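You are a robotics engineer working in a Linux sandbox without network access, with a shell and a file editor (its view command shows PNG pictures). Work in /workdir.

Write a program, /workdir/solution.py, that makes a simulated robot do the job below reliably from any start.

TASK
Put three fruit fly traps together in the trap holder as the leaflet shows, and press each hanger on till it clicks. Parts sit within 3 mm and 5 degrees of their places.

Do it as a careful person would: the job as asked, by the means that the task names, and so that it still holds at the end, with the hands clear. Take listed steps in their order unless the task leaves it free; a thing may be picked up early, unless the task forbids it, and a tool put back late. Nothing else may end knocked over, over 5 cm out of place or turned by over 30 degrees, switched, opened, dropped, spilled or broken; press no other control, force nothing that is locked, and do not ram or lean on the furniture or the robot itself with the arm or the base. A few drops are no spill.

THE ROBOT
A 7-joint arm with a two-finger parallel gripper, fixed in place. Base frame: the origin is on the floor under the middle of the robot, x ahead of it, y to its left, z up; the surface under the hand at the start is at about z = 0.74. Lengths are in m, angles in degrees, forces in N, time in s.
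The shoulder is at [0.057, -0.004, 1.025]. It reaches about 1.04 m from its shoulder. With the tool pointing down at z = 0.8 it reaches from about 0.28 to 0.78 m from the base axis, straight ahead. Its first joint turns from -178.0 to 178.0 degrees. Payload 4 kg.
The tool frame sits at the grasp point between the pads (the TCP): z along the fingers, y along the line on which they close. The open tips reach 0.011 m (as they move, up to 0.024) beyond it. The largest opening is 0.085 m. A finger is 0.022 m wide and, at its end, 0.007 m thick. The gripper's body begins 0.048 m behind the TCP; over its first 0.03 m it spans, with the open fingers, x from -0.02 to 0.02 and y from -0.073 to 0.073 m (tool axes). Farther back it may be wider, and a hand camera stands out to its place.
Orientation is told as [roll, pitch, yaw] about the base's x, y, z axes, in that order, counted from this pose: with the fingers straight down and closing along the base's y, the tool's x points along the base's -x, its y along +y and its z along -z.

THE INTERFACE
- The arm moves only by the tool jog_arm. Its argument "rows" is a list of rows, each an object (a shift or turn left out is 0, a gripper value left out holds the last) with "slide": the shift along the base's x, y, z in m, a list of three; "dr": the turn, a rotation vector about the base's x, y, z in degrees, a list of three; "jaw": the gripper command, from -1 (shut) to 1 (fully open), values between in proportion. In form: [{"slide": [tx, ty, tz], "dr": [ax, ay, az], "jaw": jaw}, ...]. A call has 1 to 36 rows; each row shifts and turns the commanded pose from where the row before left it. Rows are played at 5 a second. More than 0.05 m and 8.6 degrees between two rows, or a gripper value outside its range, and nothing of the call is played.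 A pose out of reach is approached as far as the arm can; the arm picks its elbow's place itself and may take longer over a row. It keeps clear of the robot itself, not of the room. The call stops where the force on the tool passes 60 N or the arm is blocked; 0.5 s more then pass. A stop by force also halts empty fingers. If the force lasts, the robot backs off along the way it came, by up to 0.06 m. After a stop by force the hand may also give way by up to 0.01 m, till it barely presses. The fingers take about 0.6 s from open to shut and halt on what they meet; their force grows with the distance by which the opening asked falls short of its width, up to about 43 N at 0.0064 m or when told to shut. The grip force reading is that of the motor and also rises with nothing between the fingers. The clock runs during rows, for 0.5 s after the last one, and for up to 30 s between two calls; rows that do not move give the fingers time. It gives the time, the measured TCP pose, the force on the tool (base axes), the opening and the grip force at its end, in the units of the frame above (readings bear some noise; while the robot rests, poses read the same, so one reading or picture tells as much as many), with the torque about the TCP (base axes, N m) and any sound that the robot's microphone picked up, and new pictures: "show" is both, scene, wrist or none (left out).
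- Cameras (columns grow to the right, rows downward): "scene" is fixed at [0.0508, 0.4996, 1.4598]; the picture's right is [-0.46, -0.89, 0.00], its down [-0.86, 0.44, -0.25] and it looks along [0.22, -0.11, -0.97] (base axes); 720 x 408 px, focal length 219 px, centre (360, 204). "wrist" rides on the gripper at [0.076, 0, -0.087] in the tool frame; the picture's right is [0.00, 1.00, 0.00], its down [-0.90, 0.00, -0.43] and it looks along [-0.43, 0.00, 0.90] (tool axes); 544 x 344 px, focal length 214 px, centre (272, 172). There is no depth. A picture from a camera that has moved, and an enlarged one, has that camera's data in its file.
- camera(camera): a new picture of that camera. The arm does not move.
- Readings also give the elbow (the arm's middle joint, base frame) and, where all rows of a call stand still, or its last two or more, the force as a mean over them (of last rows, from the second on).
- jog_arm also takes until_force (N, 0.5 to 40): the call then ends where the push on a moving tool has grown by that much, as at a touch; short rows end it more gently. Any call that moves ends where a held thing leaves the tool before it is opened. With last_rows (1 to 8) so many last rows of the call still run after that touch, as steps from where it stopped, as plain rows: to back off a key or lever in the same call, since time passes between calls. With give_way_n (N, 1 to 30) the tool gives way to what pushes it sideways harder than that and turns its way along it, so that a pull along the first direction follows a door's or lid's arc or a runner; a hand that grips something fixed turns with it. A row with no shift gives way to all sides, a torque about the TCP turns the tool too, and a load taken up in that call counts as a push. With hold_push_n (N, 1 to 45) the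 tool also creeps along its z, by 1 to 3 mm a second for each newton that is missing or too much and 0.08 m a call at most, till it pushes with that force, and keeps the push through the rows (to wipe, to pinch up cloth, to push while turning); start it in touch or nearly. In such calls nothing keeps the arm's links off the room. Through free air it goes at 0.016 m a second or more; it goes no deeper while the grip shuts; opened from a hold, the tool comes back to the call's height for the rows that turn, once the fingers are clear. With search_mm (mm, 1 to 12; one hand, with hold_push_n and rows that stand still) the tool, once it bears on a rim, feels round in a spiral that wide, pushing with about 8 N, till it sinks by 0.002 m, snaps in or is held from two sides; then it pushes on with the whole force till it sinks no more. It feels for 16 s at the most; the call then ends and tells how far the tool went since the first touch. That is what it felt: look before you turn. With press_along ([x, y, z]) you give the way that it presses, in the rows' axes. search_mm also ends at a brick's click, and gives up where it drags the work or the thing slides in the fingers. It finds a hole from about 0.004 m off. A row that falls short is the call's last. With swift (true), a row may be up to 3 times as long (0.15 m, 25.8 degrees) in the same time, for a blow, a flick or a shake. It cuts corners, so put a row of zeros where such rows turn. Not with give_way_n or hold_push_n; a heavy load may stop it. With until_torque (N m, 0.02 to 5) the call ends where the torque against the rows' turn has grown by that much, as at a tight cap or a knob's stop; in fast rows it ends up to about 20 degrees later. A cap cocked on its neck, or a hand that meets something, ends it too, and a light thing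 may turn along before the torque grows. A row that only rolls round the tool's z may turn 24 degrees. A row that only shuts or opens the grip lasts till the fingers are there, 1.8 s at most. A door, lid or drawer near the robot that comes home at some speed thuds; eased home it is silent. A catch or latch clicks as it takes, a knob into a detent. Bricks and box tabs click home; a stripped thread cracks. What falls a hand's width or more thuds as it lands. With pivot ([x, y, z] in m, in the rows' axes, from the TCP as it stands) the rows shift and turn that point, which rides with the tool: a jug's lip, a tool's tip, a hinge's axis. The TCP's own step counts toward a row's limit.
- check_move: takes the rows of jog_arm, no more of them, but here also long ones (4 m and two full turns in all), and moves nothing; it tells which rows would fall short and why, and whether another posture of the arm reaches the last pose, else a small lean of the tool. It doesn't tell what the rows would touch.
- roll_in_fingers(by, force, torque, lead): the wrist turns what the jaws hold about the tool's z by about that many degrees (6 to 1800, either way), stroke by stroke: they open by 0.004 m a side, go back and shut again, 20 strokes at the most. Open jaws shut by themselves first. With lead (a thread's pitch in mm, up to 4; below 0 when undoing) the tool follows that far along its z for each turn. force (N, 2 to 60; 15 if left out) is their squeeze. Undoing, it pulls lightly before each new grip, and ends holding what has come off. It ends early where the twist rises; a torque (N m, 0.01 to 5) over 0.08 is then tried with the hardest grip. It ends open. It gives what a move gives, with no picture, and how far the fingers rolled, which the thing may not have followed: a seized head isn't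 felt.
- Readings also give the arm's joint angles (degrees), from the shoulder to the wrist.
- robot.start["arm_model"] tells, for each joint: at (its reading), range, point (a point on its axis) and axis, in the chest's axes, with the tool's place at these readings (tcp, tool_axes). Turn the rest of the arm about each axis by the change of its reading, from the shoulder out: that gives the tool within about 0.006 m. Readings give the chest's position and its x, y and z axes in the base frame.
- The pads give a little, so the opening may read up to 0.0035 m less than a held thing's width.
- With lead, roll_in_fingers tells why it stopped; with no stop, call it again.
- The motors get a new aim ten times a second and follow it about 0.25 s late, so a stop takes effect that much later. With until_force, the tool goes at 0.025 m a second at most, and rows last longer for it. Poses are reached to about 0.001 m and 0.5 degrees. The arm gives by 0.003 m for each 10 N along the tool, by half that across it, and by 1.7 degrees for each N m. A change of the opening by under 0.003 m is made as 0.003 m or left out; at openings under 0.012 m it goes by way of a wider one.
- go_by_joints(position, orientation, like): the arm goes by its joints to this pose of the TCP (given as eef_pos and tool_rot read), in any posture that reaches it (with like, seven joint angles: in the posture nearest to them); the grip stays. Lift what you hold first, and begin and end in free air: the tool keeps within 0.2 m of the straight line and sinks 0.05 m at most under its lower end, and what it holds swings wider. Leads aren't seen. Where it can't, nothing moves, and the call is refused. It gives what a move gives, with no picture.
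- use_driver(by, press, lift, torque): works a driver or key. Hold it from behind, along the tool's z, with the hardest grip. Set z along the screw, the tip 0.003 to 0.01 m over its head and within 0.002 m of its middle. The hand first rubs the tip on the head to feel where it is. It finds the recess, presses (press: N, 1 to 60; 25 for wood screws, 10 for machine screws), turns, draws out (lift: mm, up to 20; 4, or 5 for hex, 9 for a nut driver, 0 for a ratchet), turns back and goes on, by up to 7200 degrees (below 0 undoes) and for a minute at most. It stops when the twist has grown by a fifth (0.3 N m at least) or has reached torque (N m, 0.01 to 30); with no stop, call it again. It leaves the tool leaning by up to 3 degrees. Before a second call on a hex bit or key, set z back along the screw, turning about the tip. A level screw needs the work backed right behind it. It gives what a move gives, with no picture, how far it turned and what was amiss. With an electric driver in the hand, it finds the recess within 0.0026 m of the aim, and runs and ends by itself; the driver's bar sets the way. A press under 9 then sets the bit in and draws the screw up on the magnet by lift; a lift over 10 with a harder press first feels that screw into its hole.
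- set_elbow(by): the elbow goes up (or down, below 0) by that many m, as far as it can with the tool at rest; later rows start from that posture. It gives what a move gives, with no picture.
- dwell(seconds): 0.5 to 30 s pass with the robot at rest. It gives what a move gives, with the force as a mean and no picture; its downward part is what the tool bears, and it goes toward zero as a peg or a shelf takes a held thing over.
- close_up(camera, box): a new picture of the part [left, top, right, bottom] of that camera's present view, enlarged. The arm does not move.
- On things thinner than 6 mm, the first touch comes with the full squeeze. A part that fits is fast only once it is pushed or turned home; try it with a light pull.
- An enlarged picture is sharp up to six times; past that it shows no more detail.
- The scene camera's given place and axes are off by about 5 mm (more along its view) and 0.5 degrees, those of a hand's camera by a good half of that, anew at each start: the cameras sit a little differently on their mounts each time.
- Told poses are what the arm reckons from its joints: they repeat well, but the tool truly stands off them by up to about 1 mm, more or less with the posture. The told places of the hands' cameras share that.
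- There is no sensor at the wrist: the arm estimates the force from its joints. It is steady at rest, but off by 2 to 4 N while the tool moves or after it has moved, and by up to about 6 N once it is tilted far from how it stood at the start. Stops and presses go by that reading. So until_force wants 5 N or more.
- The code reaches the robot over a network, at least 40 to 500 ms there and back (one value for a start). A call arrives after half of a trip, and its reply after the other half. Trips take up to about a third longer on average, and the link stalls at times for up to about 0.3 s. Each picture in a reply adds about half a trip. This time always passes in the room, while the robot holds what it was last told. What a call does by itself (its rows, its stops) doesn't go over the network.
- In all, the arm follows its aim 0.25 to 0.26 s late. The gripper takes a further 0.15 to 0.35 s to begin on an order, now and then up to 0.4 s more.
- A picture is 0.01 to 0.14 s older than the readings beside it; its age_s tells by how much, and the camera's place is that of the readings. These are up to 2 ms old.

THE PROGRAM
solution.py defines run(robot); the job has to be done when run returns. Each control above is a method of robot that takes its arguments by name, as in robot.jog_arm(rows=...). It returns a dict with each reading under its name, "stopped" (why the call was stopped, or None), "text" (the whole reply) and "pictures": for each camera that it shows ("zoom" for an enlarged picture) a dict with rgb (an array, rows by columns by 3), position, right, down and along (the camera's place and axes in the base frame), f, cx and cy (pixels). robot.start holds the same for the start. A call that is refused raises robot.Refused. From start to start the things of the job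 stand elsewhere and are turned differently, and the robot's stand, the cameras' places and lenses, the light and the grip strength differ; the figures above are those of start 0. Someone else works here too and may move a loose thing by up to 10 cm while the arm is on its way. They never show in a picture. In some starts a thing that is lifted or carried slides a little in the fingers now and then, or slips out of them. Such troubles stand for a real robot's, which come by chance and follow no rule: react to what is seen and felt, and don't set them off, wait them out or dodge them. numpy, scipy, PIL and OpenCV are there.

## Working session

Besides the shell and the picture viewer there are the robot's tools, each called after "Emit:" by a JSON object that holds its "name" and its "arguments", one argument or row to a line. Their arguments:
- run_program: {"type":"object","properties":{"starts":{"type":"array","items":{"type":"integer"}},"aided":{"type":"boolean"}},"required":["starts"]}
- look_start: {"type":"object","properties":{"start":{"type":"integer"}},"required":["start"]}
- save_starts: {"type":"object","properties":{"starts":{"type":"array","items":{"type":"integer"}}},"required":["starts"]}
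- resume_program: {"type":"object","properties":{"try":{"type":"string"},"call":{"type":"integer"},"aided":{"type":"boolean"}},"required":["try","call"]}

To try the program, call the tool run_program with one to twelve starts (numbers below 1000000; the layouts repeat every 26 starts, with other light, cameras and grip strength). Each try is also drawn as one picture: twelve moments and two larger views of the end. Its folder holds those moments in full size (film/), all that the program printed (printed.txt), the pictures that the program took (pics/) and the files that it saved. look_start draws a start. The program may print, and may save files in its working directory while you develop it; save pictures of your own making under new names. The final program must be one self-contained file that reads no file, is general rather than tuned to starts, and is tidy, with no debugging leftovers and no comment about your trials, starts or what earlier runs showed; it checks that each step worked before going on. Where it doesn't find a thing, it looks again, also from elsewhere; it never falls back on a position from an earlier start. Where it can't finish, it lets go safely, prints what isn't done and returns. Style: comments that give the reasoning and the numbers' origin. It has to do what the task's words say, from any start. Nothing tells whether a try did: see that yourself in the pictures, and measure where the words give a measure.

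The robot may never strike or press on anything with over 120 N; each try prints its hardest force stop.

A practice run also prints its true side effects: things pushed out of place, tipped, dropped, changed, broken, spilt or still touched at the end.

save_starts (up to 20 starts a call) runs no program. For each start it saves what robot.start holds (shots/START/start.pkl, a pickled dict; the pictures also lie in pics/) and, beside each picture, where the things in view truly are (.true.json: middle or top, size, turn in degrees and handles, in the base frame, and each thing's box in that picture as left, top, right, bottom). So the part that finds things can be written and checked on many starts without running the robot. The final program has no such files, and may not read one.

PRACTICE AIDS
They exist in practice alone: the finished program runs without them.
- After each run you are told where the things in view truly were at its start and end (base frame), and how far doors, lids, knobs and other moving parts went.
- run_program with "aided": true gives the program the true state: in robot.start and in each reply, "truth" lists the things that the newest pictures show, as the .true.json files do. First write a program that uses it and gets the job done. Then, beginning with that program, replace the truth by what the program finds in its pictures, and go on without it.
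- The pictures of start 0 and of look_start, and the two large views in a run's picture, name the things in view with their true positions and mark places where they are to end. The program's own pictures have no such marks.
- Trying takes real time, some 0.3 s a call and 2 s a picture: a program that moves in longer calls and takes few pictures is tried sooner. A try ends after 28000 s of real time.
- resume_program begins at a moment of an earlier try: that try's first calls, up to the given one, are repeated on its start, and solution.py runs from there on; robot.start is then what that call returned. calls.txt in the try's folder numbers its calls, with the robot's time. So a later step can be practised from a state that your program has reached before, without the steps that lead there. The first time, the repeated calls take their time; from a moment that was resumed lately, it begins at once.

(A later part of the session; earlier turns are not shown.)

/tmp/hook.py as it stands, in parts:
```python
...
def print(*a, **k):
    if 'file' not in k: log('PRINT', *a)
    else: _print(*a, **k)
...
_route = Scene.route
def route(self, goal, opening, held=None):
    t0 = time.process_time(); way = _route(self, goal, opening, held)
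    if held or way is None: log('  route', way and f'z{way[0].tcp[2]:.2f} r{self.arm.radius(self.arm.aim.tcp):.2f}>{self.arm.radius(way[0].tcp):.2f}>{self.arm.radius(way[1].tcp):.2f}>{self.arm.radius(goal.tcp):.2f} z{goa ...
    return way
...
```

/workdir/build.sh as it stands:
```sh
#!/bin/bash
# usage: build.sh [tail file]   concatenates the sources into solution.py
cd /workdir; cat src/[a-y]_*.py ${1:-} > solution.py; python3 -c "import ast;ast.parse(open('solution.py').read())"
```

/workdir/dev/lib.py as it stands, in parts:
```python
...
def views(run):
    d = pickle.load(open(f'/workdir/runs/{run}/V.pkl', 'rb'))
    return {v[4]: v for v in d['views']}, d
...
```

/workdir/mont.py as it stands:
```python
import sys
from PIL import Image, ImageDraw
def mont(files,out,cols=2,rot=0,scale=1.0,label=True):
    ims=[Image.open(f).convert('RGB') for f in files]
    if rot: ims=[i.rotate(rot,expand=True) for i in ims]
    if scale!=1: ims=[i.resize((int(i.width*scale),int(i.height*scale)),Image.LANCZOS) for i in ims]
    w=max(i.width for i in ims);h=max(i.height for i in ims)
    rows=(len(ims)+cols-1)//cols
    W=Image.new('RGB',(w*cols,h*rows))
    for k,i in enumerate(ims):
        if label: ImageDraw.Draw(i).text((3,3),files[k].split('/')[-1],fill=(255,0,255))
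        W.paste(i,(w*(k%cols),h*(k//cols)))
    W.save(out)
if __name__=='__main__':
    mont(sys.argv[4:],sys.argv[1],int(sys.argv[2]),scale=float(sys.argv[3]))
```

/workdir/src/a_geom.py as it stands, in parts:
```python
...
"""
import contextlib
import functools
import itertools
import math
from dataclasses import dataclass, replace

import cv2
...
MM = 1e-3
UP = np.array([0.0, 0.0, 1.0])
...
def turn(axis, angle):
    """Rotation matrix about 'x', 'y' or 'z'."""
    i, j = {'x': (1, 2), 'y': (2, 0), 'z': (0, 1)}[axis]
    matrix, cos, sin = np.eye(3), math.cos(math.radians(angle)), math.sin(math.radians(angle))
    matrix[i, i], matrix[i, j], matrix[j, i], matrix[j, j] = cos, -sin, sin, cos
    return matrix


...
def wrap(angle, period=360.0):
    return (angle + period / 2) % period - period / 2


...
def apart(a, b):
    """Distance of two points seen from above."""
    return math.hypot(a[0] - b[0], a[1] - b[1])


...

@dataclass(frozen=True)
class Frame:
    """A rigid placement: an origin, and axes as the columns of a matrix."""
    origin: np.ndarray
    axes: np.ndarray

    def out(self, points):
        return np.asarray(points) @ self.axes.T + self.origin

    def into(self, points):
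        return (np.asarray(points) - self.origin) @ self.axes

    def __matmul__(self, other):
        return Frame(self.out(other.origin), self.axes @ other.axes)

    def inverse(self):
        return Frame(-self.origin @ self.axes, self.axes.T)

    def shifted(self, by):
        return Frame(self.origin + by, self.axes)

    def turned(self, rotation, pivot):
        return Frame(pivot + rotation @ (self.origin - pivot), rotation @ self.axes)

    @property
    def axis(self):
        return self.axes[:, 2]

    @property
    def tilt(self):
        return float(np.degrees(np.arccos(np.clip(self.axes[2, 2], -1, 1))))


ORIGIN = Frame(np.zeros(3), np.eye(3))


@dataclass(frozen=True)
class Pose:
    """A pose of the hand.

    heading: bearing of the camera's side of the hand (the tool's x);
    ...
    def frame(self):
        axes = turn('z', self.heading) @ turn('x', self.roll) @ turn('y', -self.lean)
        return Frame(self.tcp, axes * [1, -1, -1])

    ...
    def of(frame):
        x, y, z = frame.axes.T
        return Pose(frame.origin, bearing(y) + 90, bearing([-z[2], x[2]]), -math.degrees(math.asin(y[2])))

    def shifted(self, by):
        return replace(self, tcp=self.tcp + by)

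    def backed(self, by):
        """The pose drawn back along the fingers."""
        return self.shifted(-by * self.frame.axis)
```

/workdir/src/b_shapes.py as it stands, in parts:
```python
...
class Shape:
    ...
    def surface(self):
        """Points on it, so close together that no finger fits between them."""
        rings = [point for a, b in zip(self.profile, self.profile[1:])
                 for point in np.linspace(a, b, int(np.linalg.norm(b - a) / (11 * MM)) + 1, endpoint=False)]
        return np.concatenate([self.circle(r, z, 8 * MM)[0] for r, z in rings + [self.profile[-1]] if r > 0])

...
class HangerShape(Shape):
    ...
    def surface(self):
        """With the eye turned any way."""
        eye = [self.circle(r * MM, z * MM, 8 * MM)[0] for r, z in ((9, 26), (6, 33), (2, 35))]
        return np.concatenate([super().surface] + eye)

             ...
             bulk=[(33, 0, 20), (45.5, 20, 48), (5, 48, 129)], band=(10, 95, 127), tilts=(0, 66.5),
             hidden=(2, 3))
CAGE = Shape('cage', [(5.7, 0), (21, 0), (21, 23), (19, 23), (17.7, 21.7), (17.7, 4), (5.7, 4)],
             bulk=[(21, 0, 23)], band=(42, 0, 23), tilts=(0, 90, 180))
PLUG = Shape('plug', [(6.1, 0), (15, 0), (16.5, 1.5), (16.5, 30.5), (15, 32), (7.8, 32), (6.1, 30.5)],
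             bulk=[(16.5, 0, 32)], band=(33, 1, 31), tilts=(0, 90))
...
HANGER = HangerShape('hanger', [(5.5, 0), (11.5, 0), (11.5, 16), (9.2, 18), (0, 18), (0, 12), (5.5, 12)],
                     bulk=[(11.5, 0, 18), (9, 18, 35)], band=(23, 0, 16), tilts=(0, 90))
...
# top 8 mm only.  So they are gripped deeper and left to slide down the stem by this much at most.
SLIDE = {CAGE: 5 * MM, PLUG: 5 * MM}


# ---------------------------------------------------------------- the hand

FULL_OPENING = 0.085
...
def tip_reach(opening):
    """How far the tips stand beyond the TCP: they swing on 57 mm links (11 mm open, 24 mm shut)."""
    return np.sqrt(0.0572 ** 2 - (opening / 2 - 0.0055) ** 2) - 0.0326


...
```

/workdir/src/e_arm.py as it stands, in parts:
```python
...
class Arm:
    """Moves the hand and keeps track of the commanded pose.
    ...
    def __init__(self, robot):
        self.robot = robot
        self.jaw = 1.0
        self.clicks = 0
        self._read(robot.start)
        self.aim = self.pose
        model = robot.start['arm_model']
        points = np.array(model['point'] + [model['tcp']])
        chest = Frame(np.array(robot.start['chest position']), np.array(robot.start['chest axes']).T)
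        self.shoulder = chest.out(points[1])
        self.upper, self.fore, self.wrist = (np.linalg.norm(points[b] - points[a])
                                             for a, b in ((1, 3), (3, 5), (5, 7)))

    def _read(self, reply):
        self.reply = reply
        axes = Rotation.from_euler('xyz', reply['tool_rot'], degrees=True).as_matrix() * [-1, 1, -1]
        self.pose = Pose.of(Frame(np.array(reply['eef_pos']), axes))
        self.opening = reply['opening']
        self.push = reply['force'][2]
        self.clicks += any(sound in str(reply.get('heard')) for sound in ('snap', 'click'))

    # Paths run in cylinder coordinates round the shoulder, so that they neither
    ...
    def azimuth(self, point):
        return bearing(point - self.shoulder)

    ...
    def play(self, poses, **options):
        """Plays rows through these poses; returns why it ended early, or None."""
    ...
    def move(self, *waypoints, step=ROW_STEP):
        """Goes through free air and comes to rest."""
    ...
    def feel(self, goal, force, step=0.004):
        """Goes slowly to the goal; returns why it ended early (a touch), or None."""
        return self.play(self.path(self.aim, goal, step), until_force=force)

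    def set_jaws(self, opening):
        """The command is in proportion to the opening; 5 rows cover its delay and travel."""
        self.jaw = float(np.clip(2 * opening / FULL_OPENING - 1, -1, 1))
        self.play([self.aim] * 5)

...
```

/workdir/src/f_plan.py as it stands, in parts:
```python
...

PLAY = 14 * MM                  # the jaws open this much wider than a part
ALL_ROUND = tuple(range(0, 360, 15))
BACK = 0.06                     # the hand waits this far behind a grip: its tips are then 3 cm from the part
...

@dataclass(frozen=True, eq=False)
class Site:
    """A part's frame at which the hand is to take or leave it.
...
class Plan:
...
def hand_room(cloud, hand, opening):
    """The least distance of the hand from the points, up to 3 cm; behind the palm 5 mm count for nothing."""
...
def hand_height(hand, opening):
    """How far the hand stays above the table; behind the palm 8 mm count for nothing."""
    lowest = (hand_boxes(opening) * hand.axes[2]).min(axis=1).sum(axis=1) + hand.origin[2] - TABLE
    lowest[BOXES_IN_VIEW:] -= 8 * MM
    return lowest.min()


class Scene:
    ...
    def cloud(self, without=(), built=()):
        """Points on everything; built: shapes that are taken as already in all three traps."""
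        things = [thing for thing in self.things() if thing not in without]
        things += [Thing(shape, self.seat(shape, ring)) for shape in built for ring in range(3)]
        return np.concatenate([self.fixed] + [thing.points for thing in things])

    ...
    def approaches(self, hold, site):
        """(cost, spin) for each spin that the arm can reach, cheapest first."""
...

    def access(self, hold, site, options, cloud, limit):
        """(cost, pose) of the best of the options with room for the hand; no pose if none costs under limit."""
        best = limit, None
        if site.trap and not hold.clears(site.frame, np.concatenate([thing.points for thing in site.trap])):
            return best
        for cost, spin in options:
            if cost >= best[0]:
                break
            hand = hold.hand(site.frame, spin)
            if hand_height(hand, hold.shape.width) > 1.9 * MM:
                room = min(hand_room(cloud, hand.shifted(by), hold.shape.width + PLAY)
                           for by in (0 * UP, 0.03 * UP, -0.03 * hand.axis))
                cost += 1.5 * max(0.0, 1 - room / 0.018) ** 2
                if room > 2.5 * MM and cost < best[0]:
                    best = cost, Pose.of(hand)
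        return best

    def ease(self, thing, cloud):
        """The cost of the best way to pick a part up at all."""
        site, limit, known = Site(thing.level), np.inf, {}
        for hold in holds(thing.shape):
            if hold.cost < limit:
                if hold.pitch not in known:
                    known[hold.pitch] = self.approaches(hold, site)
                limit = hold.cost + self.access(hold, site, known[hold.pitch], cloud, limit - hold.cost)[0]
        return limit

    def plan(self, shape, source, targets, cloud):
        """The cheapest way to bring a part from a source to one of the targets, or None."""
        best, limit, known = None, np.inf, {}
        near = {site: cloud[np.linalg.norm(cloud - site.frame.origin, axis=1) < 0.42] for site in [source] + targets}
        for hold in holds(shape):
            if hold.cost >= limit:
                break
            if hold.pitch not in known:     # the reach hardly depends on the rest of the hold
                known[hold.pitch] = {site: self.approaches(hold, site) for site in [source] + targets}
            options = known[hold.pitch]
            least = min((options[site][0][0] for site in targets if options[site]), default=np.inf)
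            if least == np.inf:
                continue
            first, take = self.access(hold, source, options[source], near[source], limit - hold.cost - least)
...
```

View /workdir/m1.png

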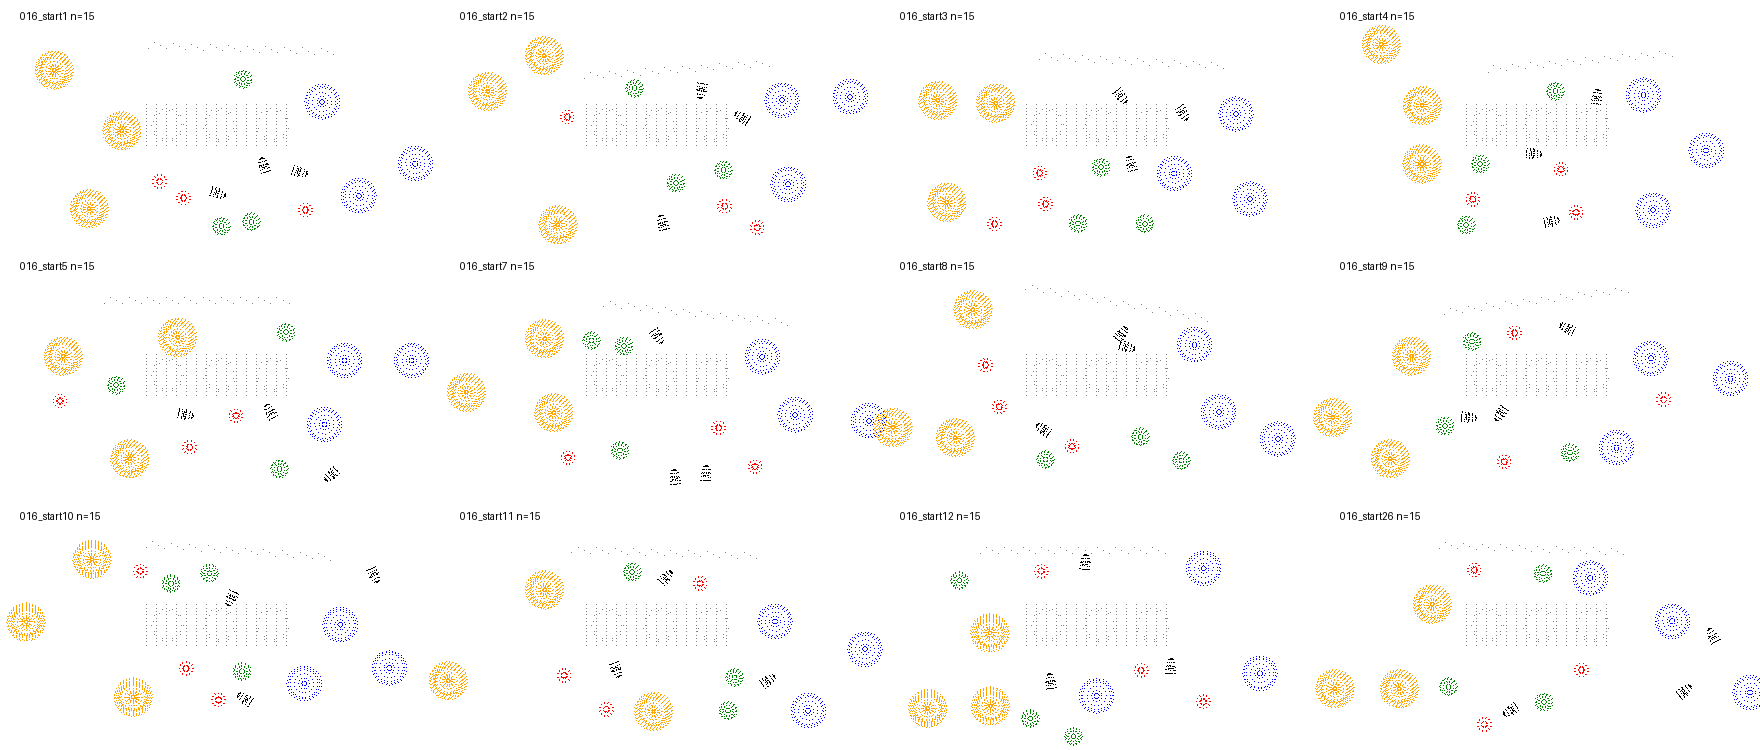

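```bash
cd /workdir; grep -B3 -A8 "did not close" runs/016_start{2,5,11}/log.txt | cut -c14-190 | grep -v "free_hand\|survey$"; sed -n 9,36p runs/016_start11/log.txt | cut -c1-190; cat src/a_geom.py src/b_shapes.py src/e_arm.py > solution.py; cat >> solution.py <<'E'
np.set_printoptions(precision=1, suppress=True)
def run(robot):
    a = Arm(robot); P = np.array([0.364, 0.471, 0.9065])
    def truth():
        r = robot.camera(camera='wrist')
        print('   ', [(t['name'][5:], np.round(np.array(t['centre'])*1e3,1).tolist(), t['tilt'], t['yaw']) for t in r['truth'] if t['centre'][2] > .8 and apart(t['centre'], P) < .02 and t['name'][0] == 't'])
    truth(); a.set_jaws(0)
    p = Pose(P, a.azimuth(P), 20); p = p.backed(tip_reach(0)).shifted([.001, -.001, 0])
    a.move(p.shifted(.02 * UP)); print(a.feel(p.shifted(.002 * UP), 7), a.opening)
    for i in range(16):
        a.play([a.aim.shifted(-2 * MM * UP)] * 2); print(i, (a.pose.tcp - p.tcp) * 1e3, a.reply['force'], a.opening, a.reply.get('heard'))
        if a.clicks or a.push > 35: break
    truth(); a.move(p.shifted(.03 * UP)); print(a.reply.get('heard')); truth()
E
```

```text
t2/log.txt-[294]   v30 identify bowl q0.64 at[-26.9 -24.7] err[0.1 3.8 0.3] tilt 67.0/66
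t2/log.txt-[298]   v31 identify bowl q0.66 at[-26.8 -24.6] err[1.7 3.8 0.2] tilt 66.4/66
t2/log.txt-[298] #98 grip bowl at[-26.8 -24.6   3.9] tilt66 c0.59 p20 h104.5 i0 take(sw77 l-46 r-0) leave(sw53 l20) to[-26. -20.   0.] tilt0
t2/log.txt:[311] PRINT Looking again, since the jaws did not close on the bowl as they should.
t2/log.txt-[350]   v38 identify bowl q0.77 at[-25.  -22.5] err[ 0.5 -1.  -0.1] tilt 66.6/66
t2/log.txt-[350] #118 surveyed; missing []
t2/log.txt-[360]   v39 identify bowl q0.68 at[-25.  -22.6] err[-0.2 -0.9 -0.4] tilt 67.6/66
t2/log.txt-[360] #121 grip bowl at[-25.  -22.6   3.9] tilt68 c0.62 p20 h104.5 i0 take(sw90 l-48 r-0) leave(sw53 l20) to[-26. -20.   0.] tilt0
t2/log.txt-[371]   route z0.91 r0.47>0.47>0.50>0.50 z0.91 cpu0.2
t2/log.txt-[377]   v40 gauge bowl found [0.67, 0.7] moved[ 0.4 -0.2  0.6] 0.9deg err[-0.6 -0.6  0.1] tilt 0.8/1

t5/log.txt-[212]   v24 admit cage found 0.92 moved[ 0.1 -0.   0.4] err[-0.1 -0.3  0.9] tilt 0.0/0
t5/log.txt-[220]   v25 identify cage q0.90 at[ 14.2 -22.4] err[ 0.  -0.2  0.6] tilt 0.0/0
t5/log.txt-[220] #86 grip cage at[ 14.2 -22.4   1.2] tilt0 c0.46 p0 h10.5 i0 take(sw1 l0 r-0) leave(sw-5 l0) to[-0.   0.   6.3] tilt0
t5/log.txt:[233] PRINT Looking again, since the jaws did not close on the cage as they should.
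t5/log.txt-[274]   v32 identify cage q0.79 at[ 19.  -16.9] err[ 0.1 -0.3  0.5] tilt 0.0/0
t5/log.txt-[274] #106 surveyed; missing []
t5/log.txt-[282]   v33 identify cage q0.84 at[15.8 10.2] err[ 0.4 -0.3  0.6] tilt 0.0/0
t5/log.txt-[282] #109 grip cage at[15.8 10.2  1.2] tilt0 c0.57 p0 h10.5 i0 take(sw25 l0 r-0) leave(sw85 l0) to[-0.   0.   6.3] tilt0
t5/log.txt-[294]   route z0.86 r0.66>0.66>0.63>0.63 z0.93 cpu0.4
t5/log.txt-[299]   v34 gauge cage found [0.95, 0.95] moved[-0.   0.2  0.1] 0.3deg err[0.  0.4 0. ] tilt 0.3/0

t11/log.txt-[837]   v92 admit hanger found 0.94 moved[ 0.2  0.4 -0.9] err[-0.4  0.1 -0.4] tilt 0.0/0 yaw -44.0/-47.0
t11/log.txt-[860]   v93 identify hanger q0.78 at[ 1.4 11.6] err[ 0.1 -0.2  0.4] tilt 89.9/90 yaw 1.3/-88.0
t11/log.txt-[860] #382 grip hanger at[ 1.4 11.6  1.1] tilt90 c0.65 p-90 h4.5 i4 take(sw44 l-0 r-15) leave(sw40 l0) to[  0.9 -14.9   1.1] tilt90
t11/log.txt:[879] PRINT Looking again, since the jaws did not close on the hanger as they should.
t11/log.txt-[920]   v100 identify hanger q0.70 at[7.3 9. ] err[ 0.4  0.5 -0.5] tilt 89.6/90 yaw 25.1/-156.0
t11/log.txt-[920] #403 surveyed; missing []
t11/log.txt-[943]   v101 identify hanger q0.70 at[7.2 9. ] err[-0.2  0.2 -0.6] tilt 90.3/90 yaw 24.8/-156.0
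t11/log.txt-[960]   v102 identify hanger q0.70 at[7.2 9.1] err[ 0.4  1.4 -0.5] tilt 89.9/90 yaw 26.5/-156.0
t11/log.txt-[977]   v103 identify hanger q0.71 at[7.2 9. ] err[-0.2  0.3 -0.6] tilt 90.3/90 yaw 24.9/-156.0
t11/log.txt-[996]   v104 identify hanger q0.74 at[7.2 9. ] err[-0.1  0.8 -0.6] tilt 90.2/90 yaw 23.9/-156.0
[101]   v18 identify bowl q0.69 at[-50.4 -13.3] err[ 0.2 -0.1  1. ] tilt 0.0/0
[101] #46 grip bowl at[-50.4 -13.3   2.9] tilt0 c0.34 p10 h104.5 i0 take(sw-5 l10 r-0) leave(sw-5 l10) to[0.  0.  1.2] tilt0
[112]   route z0.96 r0.72>0.54>0.54>0.60 z0.91 cpu0.6
[112]   #51 n32 stop=stopped in row 7: the held thing left the tool; the commande at[-39.2 -22.6  20.4] F[-0.1  1.1 -0.8] o1.6 
[114] PRINT Looking again, since a free move ended early: stopped in row 7: the held thing left the tool; the commanded pose is now the measured one.
[114] #51 free_hand holding False o1.6
[114] #51 survey
[150]   v25 identify bowl q0.73 at[-47.2 -15.7] err[ 0.1  0.  -0.3] tilt 66.4/66
[150] #65 surveyed; missing []
[158]   v26 identify bowl q0.68 at[-27.5   8.4] err[0.2 0.1 0.5] tilt 0.0/0
[158] #68 grip bowl at[-27.5   8.4   2.9] tilt0 c0.51 p20 h104.5 i0 take(sw-25 l20 r-0) leave(sw-20 l20) to[0.  0.  1.2] tilt0
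[169]   route z0.95 r0.75>0.54>0.54>0.60 z0.91 cpu0.3
[175]   v27 gauge bowl found [0.59, 0.59] moved[-0.3  0.2 -0.3] 0.3deg err[-0.5  0.3  0.4] tilt 0.2/0
[184]   v28 admit bowl found 0.60 moved[ 0.1 -0.1  0.3] err[-0.6 -0.3 -0.2] tilt 0.0/0
[198]   v29 identify bowl q0.76 at[-47.2 -15.7] err[-0.7 -0.3  0.1] tilt 66.4/66
[198] #83 grip bowl at[-47.2 -15.7   3.9] tilt66 c0.55 p90 h105.5 i4 take(sw-2 l24 r-0) leave(sw123 l24) to[-42.  -13.3   2.7] tilt66
[211]   route z0.85 r0.74>0.74>0.59>0.59 z0.87 cpu0.0
[219]   v30 gauge bowl found [0.72, 0.75] moved[-0.9 -0.1 -0.1] 0.2deg err[ 0.6 -0.2  0.7] tilt 66.6/66
[235]   v31 identify bowl q0.61 at[-41.4 -16.7] err[-3.4 -4.6  1.1] tilt 66.8/67
[235] #97 grip bowl at[-41.4 -16.7   3.9] tilt67 c0.75 p20 h104.5 i0 take(sw126 l-47 r-0) leave(sw51 l20) to[-28. -20.   0.] tilt0
[246]   route z0.91 r0.57>0.57>0.51>0.51 z0.91 cpu0.2
[253]   v32 gauge bowl found [0.57, 0.61] moved[ 0.   0.3 -2.3] 0.9deg err[-1.6  1.1  7.7] tilt 1.1/0
[255]   #106 n5 stop=stopped in row 5: the force on the tool changed by as much a at[-27.7 -20.   13.5] F[-0.9  0.1 -2.4] o9.6 
[256] PRINT Looking again, since the bowl did not get down to the table.
[256] #106 free_hand holding True o9.6
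[256]   route z0.90 r0.51>0.51>0.57>0.57 z0.86 cpu0.1
[262]   v33 gauge bowl found [0.42, 0.6] moved[-6.8 -0.7  7.3] 0.2deg err[ 1.   1.2 -0.1] tilt 68.3/68
[269] #112 survey
```

Emit:
{"name": "resume_program", "arguments": {
  "try": "016_start4",
  "call": 293,
  "aided": true
}}

```text
start 4: the program ran to its end; ended at 801 s after 15 calls; force stops 0; side effects: none; picture: runs/023_start4/film.png
truly, at the start (base frame, m): trap bowl middle [0.321, 0.785, 0.804], turned 133.0 degrees; lure cage middle [0.16, 0.338, 0.751], turned -130.0 degrees; lure plug middle [0.413, 0.272, 0.756], turned -24.0 degrees; trap dome middle [0.677, 0.258, 0.779], turned -31.0 degrees; trap bowl middle [0.287, 0.613, 0.804], turned -40.0 degrees; lure cage middle [0.286, 0.417, 0.751], turned -53.0 degrees; lure plug middle [0.366, 0.174, 0.756], turned 33.0 degrees; trap dome middle [0.689, 0.059, 0.779], turned 143.0 degrees; trap bowl middle [0.188, 0.515, 0.804], turned 34.0 degrees; lure cage middle [0.535, 0.413, 0.751], turned 26.0 degrees; lure plug middle [0.214, 0.37, 0.756], turned -48.0 degrees; trap dome middle [0.499, 0.048, 0.779], turned 15.0 degrees; trap hanger middle [0.596, 0.334, 0.751], turned -51.0 degrees; trap hanger middle [0.31, 0.2, 0.751], turned -123.0 degrees; trap hanger middle [0.394, 0.344, 0.751], turned -140.0 degrees
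truly, at the end (base frame, m): trap bowl middle [0.54, 0.293, 0.816], turned 88.0 degrees; lure cage middle [0.453, 0.382, 0.809], turned -159.0 degrees; lure plug middle [0.453, 0.382, 0.818], turned -7.0 degrees; trap dome middle [0.54, 0.293, 0.83], turned -103.0 degrees; trap bowl middle [0.453, 0.382, 0.816], turned -53.0 degrees; lure cage middle [0.364, 0.471, 0.809], turned -46.0 degrees; lure plug middle [0.54, 0.294, 0.818], turned 34.0 degrees; trap dome middle [0.453, 0.382, 0.83], turned -171.0 degrees; trap bowl middle [0.364, 0.471, 0.816], turned 4.0 degrees; lure cage middle [0.54, 0.293, 0.809], turned -49.0 degrees; lure plug middle [0.364, 0.471, 0.818], turned -49.0 degrees; trap dome middle [0.364, 0.471, 0.83], turned 78.0 degrees; trap hanger middle [0.596, 0.334, 0.751], turned -51.0 degrees; trap hanger middle [0.364, 0.471, 0.887], turned 138.0 degrees; trap hanger middle [0.394, 0.344, 0.751], turned -140.0 degrees; leaflet middle [0.695, 0.504, 0.873], turned -40.0 degrees
    [('bowl', [364.0, 471.0, 816.0], 0, 4.0), ('dome', [363.0, 470.0, 830.0], 0, 75.0), ('hanger', [364.0, 471.0, 889.0], 0, 139.0)]
None 0.0
0 [ 0.8  0.  -0.1] [0.7, 1.7, 0.6] 0.0 None
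1 [ 0.7 -0.3 -2.2] [1.2, 0.8, 0.8] 0.0 None
2 [ 1.   0.1 -2.3] [0.0, 0.7, 4.0] 0.0 None
3 [ 1.3  0.7 -2.5] [-0.8, 0.2, 6.8] 0.0 None
4 [ 1.4  0.5 -2.7] [-1.1, 0.5, 9.5] 0.0 None
5 [ 1.5  1.8 -2.9] [-2.0, 0.3, 12.3] 0.0 None
6 [ 1.6  2.2 -3.3] [-2.0, 1.5, 13.5] 0.0 None
7 [ 1.3  1.5 -3.7] [-1.7, 0.3, 15.4] 0.0 snap
    [('bowl', [364.0, 471.0, 816.0], 0, 4.0), ('dome', [364.0, 471.0, 830.0], 0, 78.0), ('hanger', [365.0, 472.0, 887.0], 2, 138.0)]
None
    [('bowl', [364.0, 471.0, 816.0], 0, 4.0), ('dome', [364.0, 471.0, 830.0], 0, 78.0), ('hanger', [364.0, 471.0, 887.0], 0, 138.0)]
```

```bash
cd /workdir; ./build.sh; python3 mont.py m1.png 3 1 runs/016_start11/o029.jpg runs/016_start11/o031.jpg runs/016_start11/o032.jpg runs/016_start2/o030.jpg runs/016_start2/o031.jpg runs/016_start2/o039.jpg; cd dev; python3 - <<'E'
from lib import *
for run, ns in (('016_start2', range(28, 40)), ('016_start11', range(29, 34))):
    V, d = views(run); H = Frame(*d['scene']['holder'])
    for n in ns: print(run, n, [(H.into(t['centre']) * 100, t['tilt'], t['yaw']) for t in V[n][3] if 'bowl' in t['name'] and t['tilt'] > 20])
E
```

```text
016_start2 28 [(array([-29.18, -27.1 ,   5.3 ]), 66, -23.0)]
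016_start2 29 [(array([-29.18, -27.1 ,   5.3 ]), 66, -23.0)]
016_start2 30 [(array([-29.18, -27.1 ,   5.3 ]), 66, -23.0)]
016_start2 31 [(array([-29.18, -27.1 ,   5.3 ]), 66, -23.0)]
016_start2 32 [(array([-27.2 , -24.98,   5.3 ]), 66, -22.0)]
016_start2 33 [(array([-27.2 , -24.98,   5.3 ]), 66, -22.0)]
016_start2 34 [(array([-27.2 , -24.98,   5.3 ]), 66, -22.0)]
016_start2 35 [(array([-27.2 , -24.98,   5.3 ]), 66, -22.0)]
016_start2 36 [(array([-27.2 , -24.98,   5.3 ]), 66, -22.0)]
016_start2 37 [(array([-27.2 , -24.98,   5.3 ]), 66, -22.0)]
016_start2 38 [(array([-27.2 , -24.98,   5.3 ]), 66, -22.0)]
016_start2 39 [(array([-27.2 , -24.98,   5.3 ]), 66, -22.0)]
016_start11 29 [(array([-49.62, -13.48,   5.3 ]), 66, -2.0)]
016_start11 30 [(array([-42.05, -19.36,   9.2 ]), 66, 123.0)]
016_start11 31 [(array([-41.49, -19.36,   5.2 ]), 67, 122.0)]
016_start11 32 []
016_start11 33 [(array([-41.28, -19.28,   9.4 ]), 68, 121.0)]
```

View /workdir/m1.png

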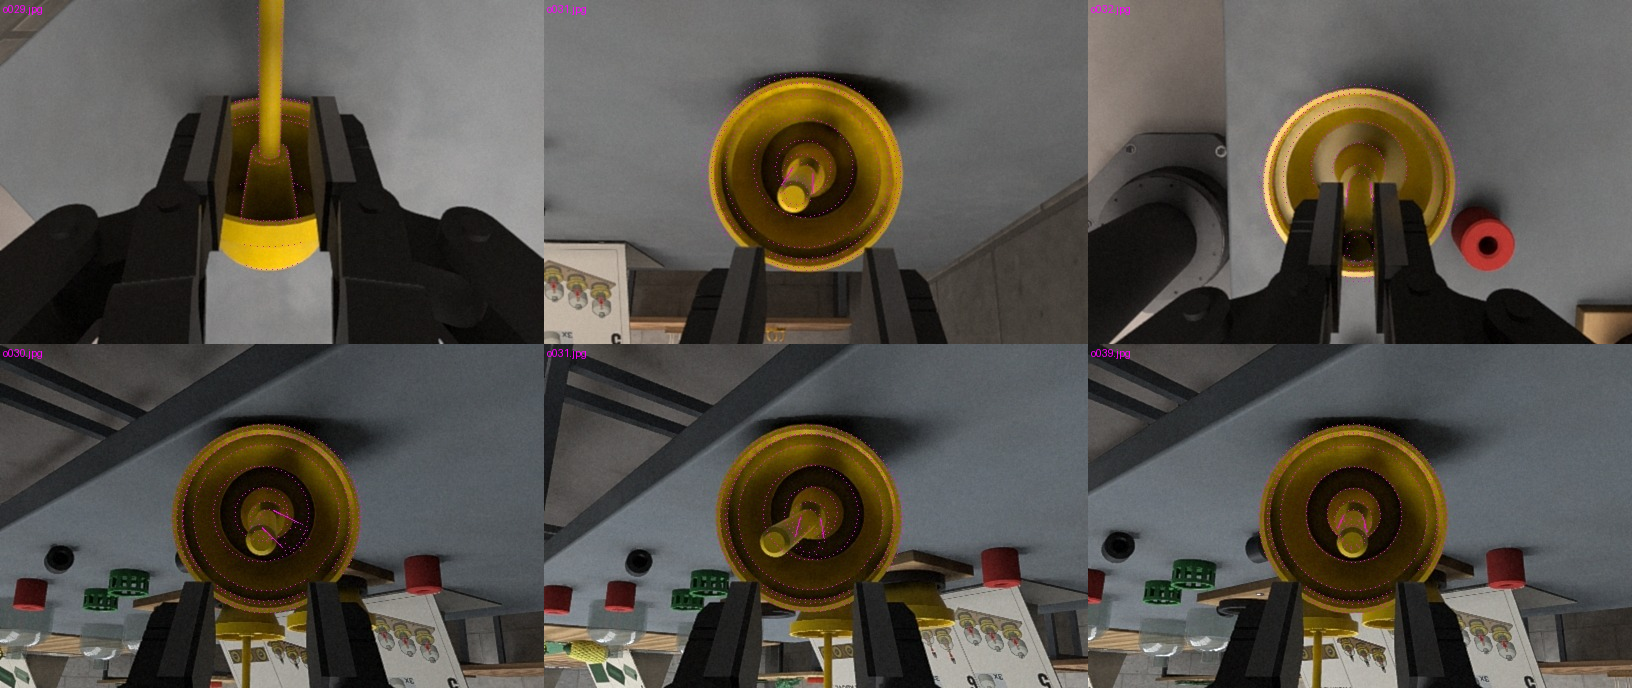

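```bash
cd /workdir; mkdir -p old/v2; cp src/*.py dev/hook.py old/v2/; python3 - <<'E'
import re
def sub(path, old, new, n=1):
    s = open(path).read(); assert s.count(old) == n, (path, old, s.count(old)); open(path, 'w').write(s.replace(old, new))
def between(path, a, b, new):
    s = open(path).read(); i = s.index(a); j = s.index(b, i) if b else len(s); open(path, 'w').write(s[:i] + new + s[j:])
sub('src/b_shapes.py', 'hidden=(2, 3))', 'hidden=(2, 3, 6))')
sub('src/b_shapes.py', "SLIDE = {CAGE: 5 * MM, PLUG: 5 * MM}\n", """SLIDE = {CAGE: 5 * MM, PLUG: 5 * MM}
# A hanger is stood up from this high, so that the corners of the slanting pads can cover most of its short cap.
STAND_GAP = {HANGER: 4 * MM}
""")
A = 'src/e_arm.py'
sub(A, "        self.clicks = 0\n", "        self.catch = None       # true after a catch was heard to take, false after one was heard to let go\n")
sub(A, "        self.clicks += any(sound in str(reply.get('heard')) for sound in ('snap', 'click'))\n",
"""        for sound in re.findall('snap|click|pop', str(reply.get('heard'))):
            self.catch = sound != 'pop'
""")
sub('src/a_geom.py', "import math\n", "import math\nimport re\n")
sub('src/a_geom.py', "import contextlib\n", "import collections\nimport contextlib\n")

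P = 'src/f_plan.py'
sub(P, "PLAY = 14 * MM                  # the jaws open this much wider than a part\n",
       "PLAYS = 14 * MM, 7 * MM         # the jaws open this much wider than a part: as a rule, and in a tight place\n")
between(P, '@dataclass(frozen=True)\nclass Hold', '@dataclass(frozen=True, eq=False)\nclass Site', '''@dataclass(frozen=True)
class Hold:
    """How the hand holds a part.

    The part's axis crosses the pads at the angle pitch (0: the fingers point along it
    from its top).  The axis's point at height above the foot lies inset behind the
    tips and offset from the pads' middle line.  With a twist of 90 about the fingers,
    the jaws close on the part's two ends instead.
    """
    shape: Shape
    pitch: float
    height: float
    inset: float = 0.0
    offset: float = 0.0
    twist: float = 0.0
    play: float = PLAYS[0]

    @property
    def width(self):
        return self.shape.height if self.twist else self.shape.width

    @property
    def opening(self):
        return self.width + self.play

    def hand(self, frame, spin):
        """The hand's frame on a part that has this frame, turned about the part's axis by spin."""
        axes = turn('z', spin) @ turn('y', -self.pitch) @ turn('z', self.twist) * [1, -1, -1]
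        return frame @ Frame(self.height * UP - axes @ [self.offset, 0, tip_reach(self.width) - self.inset], axes)

    def clears(self, frame, points):
        """Whether the hand, shut or opened, stays 2 mm from points that lie round the part's axis."""
        hand = self.hand(frame, 0)
        return all(hand_room(points, hand, opening) > 1.9 * MM for opening in (self.width, self.opening))

    @property
    def contact(self):
        """The length over which each pad (22 mm wide) lies on the part."""
        if self.twist:
            return self.inset
        along = np.arange(*self.shape.band, 0.5 * MM) - self.height
        across = self.offset + along * math.sin(math.radians(self.pitch))
        depth = self.inset + along * math.cos(math.radians(self.pitch))
        return 0.5 * MM * np.sum((np.abs(across) < 10.5 * MM) & (depth > 0) & (depth < 30 * MM))

    @functools.cached_property
    def cost(self):
        """A long, deep contact and ample play are safest; a hand square to the part needs the least room."""
        short = 1 - min(self.contact, 22 * MM) / (22 * MM)
        shallow = (0.9 - self.inset / (10 * MM)) ** 2 if 60 < abs(self.pitch) < 120 else 0.0
        return short + shallow + abs(wrap(self.pitch, 90)) / 40 + 0.4 * (self.play < PLAYS[0])


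@functools.lru_cache(maxsize=None)
def holds(shape):
    """The firm holds on a part that keep the fingers off its wider portions, best first."""
    low, high = shape.band
    heights = np.arange(max(low, high - 23 * MM) + 0.5 * MM, high - 2 * MM, MM)
    every = [Hold(shape, 0, height) for height in heights]
    for sign in (1, -1):
        # A hand that leans on an upright part has it near the pads' lower corner.
        every += [Hold(shape, sign * pitch, height, 0, -sign * 6 * MM) for pitch in (10, 20, 30) for height in heights]
        every += [Hold(shape, sign * pitch, height, 1.5 * MM) for pitch in (40, 50, 130, 140) for height in heights]
        every += [Hold(shape, sign * pitch, height, inset * MM)
                  for pitch, inset in ((90, 9), (90, 5), (90, 2), (70, 4)) for height in heights[::2]]
        if shape.height + PLAYS[0] < FULL_OPENING:
            every += [Hold(shape, 90, shape.height / 2, inset * MM, twist=sign * 90) for inset in (9, 5)]
    every += [replace(hold, play=PLAYS[1]) for hold in every]
    wider = shape.surface[np.hypot(*shape.surface[:, :2].T) > shape.width / 2 + MM]
    return sorted((hold for hold in every if hold.twist or (hold.contact > 6.7 * MM and hold.clears(ORIGIN, wider))),
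                  key=lambda hold: hold.cost)


''')
between(P, '    def access(self', '    def route(self', '''    def access(self, hold, site, options, cloud, limit):
        """(cost, pose) of the best of the options with room for the hand; no pose if none costs under limit."""
        best = limit, None
        if site.trap and not hold.clears(site.frame, np.concatenate([thing.points for thing in site.trap])):
            return best
        for cost, spin in options:
            if cost >= best[0]:
                break
            hand = hold.hand(site.frame, spin)
            if hand_height(hand, hold.width) < 1.9 * MM or hand_height(hand, hold.opening) < MM:
                continue
            room = hand_room(cloud, hand, hold.opening)
            if room > 2.5 * MM:     # also on the way in, and on the way up
                room = min(room, *(hand_room(cloud, hand.shifted(by), hold.opening)
                                   for by in (-0.03 * hand.axis, 0.03 * UP)))
                cost += 1.5 * max(0.0, 1 - room / 0.018) ** 2
                if room > 2.5 * MM and cost < best[0]:
                    best = cost, Pose.of(hand)
        return best

    def ease(self, thing, cloud):
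        """The cost of the best way to pick a part up at all."""
        site = Site(thing.level)
        plan = self.plan(thing.shape, site, [site], cloud)
        return 0.5 * (plan.cost + plan.hold.cost) if plan else np.inf

    def plan(self, shape, source, targets, cloud, limit=np.inf):
        """The cheapest way to bring a part from a source to one of the targets; None if none costs under limit."""
        best, known, sites = None, {}, [source] + targets
        near = {site: cloud[np.linalg.norm(cloud - site.frame.origin, axis=1) < 0.42] for site in sites}
        for hold in holds(shape):
            if hold.cost >= limit:
                break
            if (hold.pitch, hold.twist) not in known:       # the reach hardly depends on the rest of the hold
                known[hold.pitch, hold.twist] = {site: self.approaches(hold, site) for site in near}
            options = known[hold.pitch, hold.twist]
            least = min((options[site][0][0] for site in targets if options[site]), default=np.inf)
            if least == np.inf:
                continue
            first, take = self.access(hold, source, options[source], near[source], limit - hold.cost - least)
            for site in targets if take else ():
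                second, leave = self.access(hold, site, options[site], near[site], limit - hold.cost - first)
                if leave:
                    limit = hold.cost + first + second
                    best = Plan(limit, hold, source, take, site, leave)
        return best

''')
E
grep -n "PLAY\b" src/*.py
```

```text
src/h_job.py:164:        arm.set_jaws(shape.width + PLAY)
src/h_job.py:193:                arm.set_jaws(shape.width + PLAY)
src/h_job.py:239:        self.arm.set_jaws(shape.width + PLAY)
src/h_job.py:354:            arm.set_jaws(HANGER.width + PLAY)
```

```bash
cd /workdir && ls -la . src dev old old/v2 && wc -l src/*.py && cat build.sh devbuild.sh
```

```text
.:
total 1736
drwxr-xr-x 10 agent agent    4096 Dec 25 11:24 .
drwxr-xr-x 22 root  root     4096 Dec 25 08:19 ..
-rwxr-xr-x  1 agent agent     202 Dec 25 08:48 build.sh
drwxr-xr-x  2 agent agent    4096 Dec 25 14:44 dev
-rwxr-xr-x  1 agent agent     167 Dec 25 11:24 devbuild.sh
-rw-r--r--  1 agent agent    2089 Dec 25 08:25 lib0.py
-rw-r--r--  1 agent agent     387 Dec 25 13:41 log.txt
-rw-r--r--  1 agent agent 1216477 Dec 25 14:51 m1.png
-rw-r--r--  1 agent agent  344918 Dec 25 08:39 m2.png
-rw-r--r--  1 agent agent     726 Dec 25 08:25 mont.py
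-rw-r--r--  1 agent agent   55581 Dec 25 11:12 o000.jpg
drwxr-xr-x  4 agent agent    4096 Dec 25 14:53 old
drwxr-xr-x  2 agent agent    4096 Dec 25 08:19 pics
drwxr-xr-x 43 agent agent    4096 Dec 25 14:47 runs
drwxr-xr-x 55 agent agent    4096 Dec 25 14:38 shots
-rw-r--r--  1 agent agent   91369 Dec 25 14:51 solution.py
drwxr-xr-x  2 agent agent    4096 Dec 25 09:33 src
drwxr-xr-x  3 agent agent    4096 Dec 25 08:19 start0
drwxr-xr-x  2 agent agent    4096 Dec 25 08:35 t

dev:
total 65040
drwxr-xr-x  2 agent agent    4096 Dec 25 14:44 .
drwxr-xr-x 10 agent agent    4096 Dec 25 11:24 ..
-rw-r--r--  1 agent agent 9567800 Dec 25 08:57 D0.pkl
-rw-r--r--  1 agent agent 9004440 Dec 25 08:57 D10.pkl
-rw-r--r--  1 agent agent 9568477 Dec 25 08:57 D2.pkl
-rw-r--r--  1 agent agent 9568356 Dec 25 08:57 D3.pkl
-rw-r--r--  1 agent agent 9568217 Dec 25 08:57 D5.pkl
-rw-r--r--  1 agent agent 9568217 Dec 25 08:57 D6.pkl
-rw-r--r--  1 agent agent 9568078 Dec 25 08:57 D8.pkl
-rw-r--r--  1 agent agent    2081 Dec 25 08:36 cal1.py
-rw-r--r--  1 agent agent    2155 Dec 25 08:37 cal2.py
-rw-r--r--  1 agent agent    2103 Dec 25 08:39 cal3.py
-rw-r--r--  1 agent agent     295 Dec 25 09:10 draw.py
-rw-r--r--  1 agent agent     801 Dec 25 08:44 hand.py
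-rw-r--r--  1 agent agent    8474 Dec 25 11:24 hook.py
-rw-r--r--  1 agent agent   38463 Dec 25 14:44 layouts.pkl
-rw-r--r--  1 agent agent    1204 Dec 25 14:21 lib.py
-rw-r--r--  1 agent agent    5500 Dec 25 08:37 meas.py
-rw-r--r--  1 agent agent     176 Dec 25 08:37 mount1.npy
-rw-r--r--  1 agent agent    1258 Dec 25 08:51 t1.py
-rw-r--r--  1 agent agent     940 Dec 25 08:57 t2.py
-rw-r--r--  1 agent agent    2101 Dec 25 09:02 t3.py
-rw-r--r--  1 agent agent    1227 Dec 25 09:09 t4.py
-rw-r--r--  1 agent agent    2044 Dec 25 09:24 t5.py
-rw-r--r--  1 agent agent    2035 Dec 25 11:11 t6.py
-rw-r--r--  1 agent agent    1386 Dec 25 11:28 t7.py
-rw-r--r--  1 agent agent    1550 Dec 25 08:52 t_collect.py
-rw-r--r--  1 agent agent     544 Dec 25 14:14 t_grip.py
-rw-r--r--  1 agent agent     411 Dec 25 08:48 t_mast.py
-rw-r--r--  1 agent agent     867 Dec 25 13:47 t_press.py
-rw-r--r--  1 agent agent     545 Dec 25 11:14 t_push.py
-rw-r--r--  1 agent agent     358 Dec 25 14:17 t_watch.py
-rw-r--r--  1 agent agent    1098 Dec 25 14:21 u1.py
-rw-r--r--  1 agent agent     983 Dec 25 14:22 u2.py
-rw-r--r--  1 agent agent     662 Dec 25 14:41 u3.py
-rw-r--r--  1 agent agent    1363 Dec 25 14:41 u4.py
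-rw-r--r--  1 agent agent     783 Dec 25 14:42 u5.py
-rw-r--r--  1 agent agent    1590 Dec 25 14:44 u6.py

old:
total 24
drwxr-xr-x  4 agent agent 4096 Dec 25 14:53 .
drwxr-xr-x 10 agent agent 4096 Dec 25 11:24 ..
-rw-r--r--  1 agent agent 5649 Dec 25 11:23 hook_v1.py
drwxr-xr-x  2 agent agent 4096 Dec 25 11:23 src_v1
drwxr-xr-x  2 agent agent 4096 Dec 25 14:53 v2

old/v2:
total 128
drwxr-xr-x 2 agent agent  4096 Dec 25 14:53 .
drwxr-xr-x 4 agent agent  4096 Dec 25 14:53 ..
-rw-r--r-- 1 agent agent  4342 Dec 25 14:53 a_geom.py
-rw-r--r-- 1 agent agent 10342 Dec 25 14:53 b_shapes.py
-rw-r--r-- 1 agent agent  8904 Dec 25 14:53 c_view.py
-rw-r--r-- 1 agent agent 14880 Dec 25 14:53 d_find.py
-rw-r--r-- 1 agent agent  6463 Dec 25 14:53 e_arm.py
-rw-r--r-- 1 agent agent 15665 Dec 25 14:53 f_plan.py
-rw-r--r-- 1 agent agent 12397 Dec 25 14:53 g_eyes.py
-rw-r--r-- 1 agent agent 18376 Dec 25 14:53 h_job.py
-rw-r--r-- 1 agent agent  8474 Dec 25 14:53 hook.py

src:
total 120
drwxr-xr-x  2 agent agent  4096 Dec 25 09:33 .
drwxr-xr-x 10 agent agent  4096 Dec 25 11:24 ..
-rw-r--r--  1 agent agent  4371 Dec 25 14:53 a_geom.py
-rw-r--r--  1 agent agent 10487 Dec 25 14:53 b_shapes.py
-rw-r--r--  1 agent agent  8904 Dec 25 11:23 c_view.py
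-rw-r--r--  1 agent agent 14880 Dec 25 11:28 d_find.py
-rw-r--r--  1 agent agent  6571 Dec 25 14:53 e_arm.py
-rw-r--r--  1 agent agent 16605 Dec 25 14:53 f_plan.py
-rw-r--r--  1 agent agent 12397 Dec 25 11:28 g_eyes.py
-rw-r--r--  1 agent agent 18376 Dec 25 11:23 h_job.py
  151 src/a_geom.py
  181 src/b_shapes.py
  169 src/c_view.py
  276 src/d_find.py
  133 src/e_arm.py
  341 src/f_plan.py
  224 src/g_eyes.py
  369 src/h_job.py
 1844 total
#!/bin/bash
# usage: build.sh [tail file]   concatenates the sources into solution.py
cd /workdir; cat src/[a-y]_*.py ${1:-} > solution.py; python3 -c "import ast;ast.parse(open('solution.py').read())"
#!/bin/bash
# usage: devbuild.sh p_drop p_hard p_skew
cd /workdir; sed "s/DEV_SETTINGS/${1:-0}, ${2:-0}, ${3:-0}/" dev/hook.py > /tmp/hook.py; ./build.sh /tmp/hook.py
```

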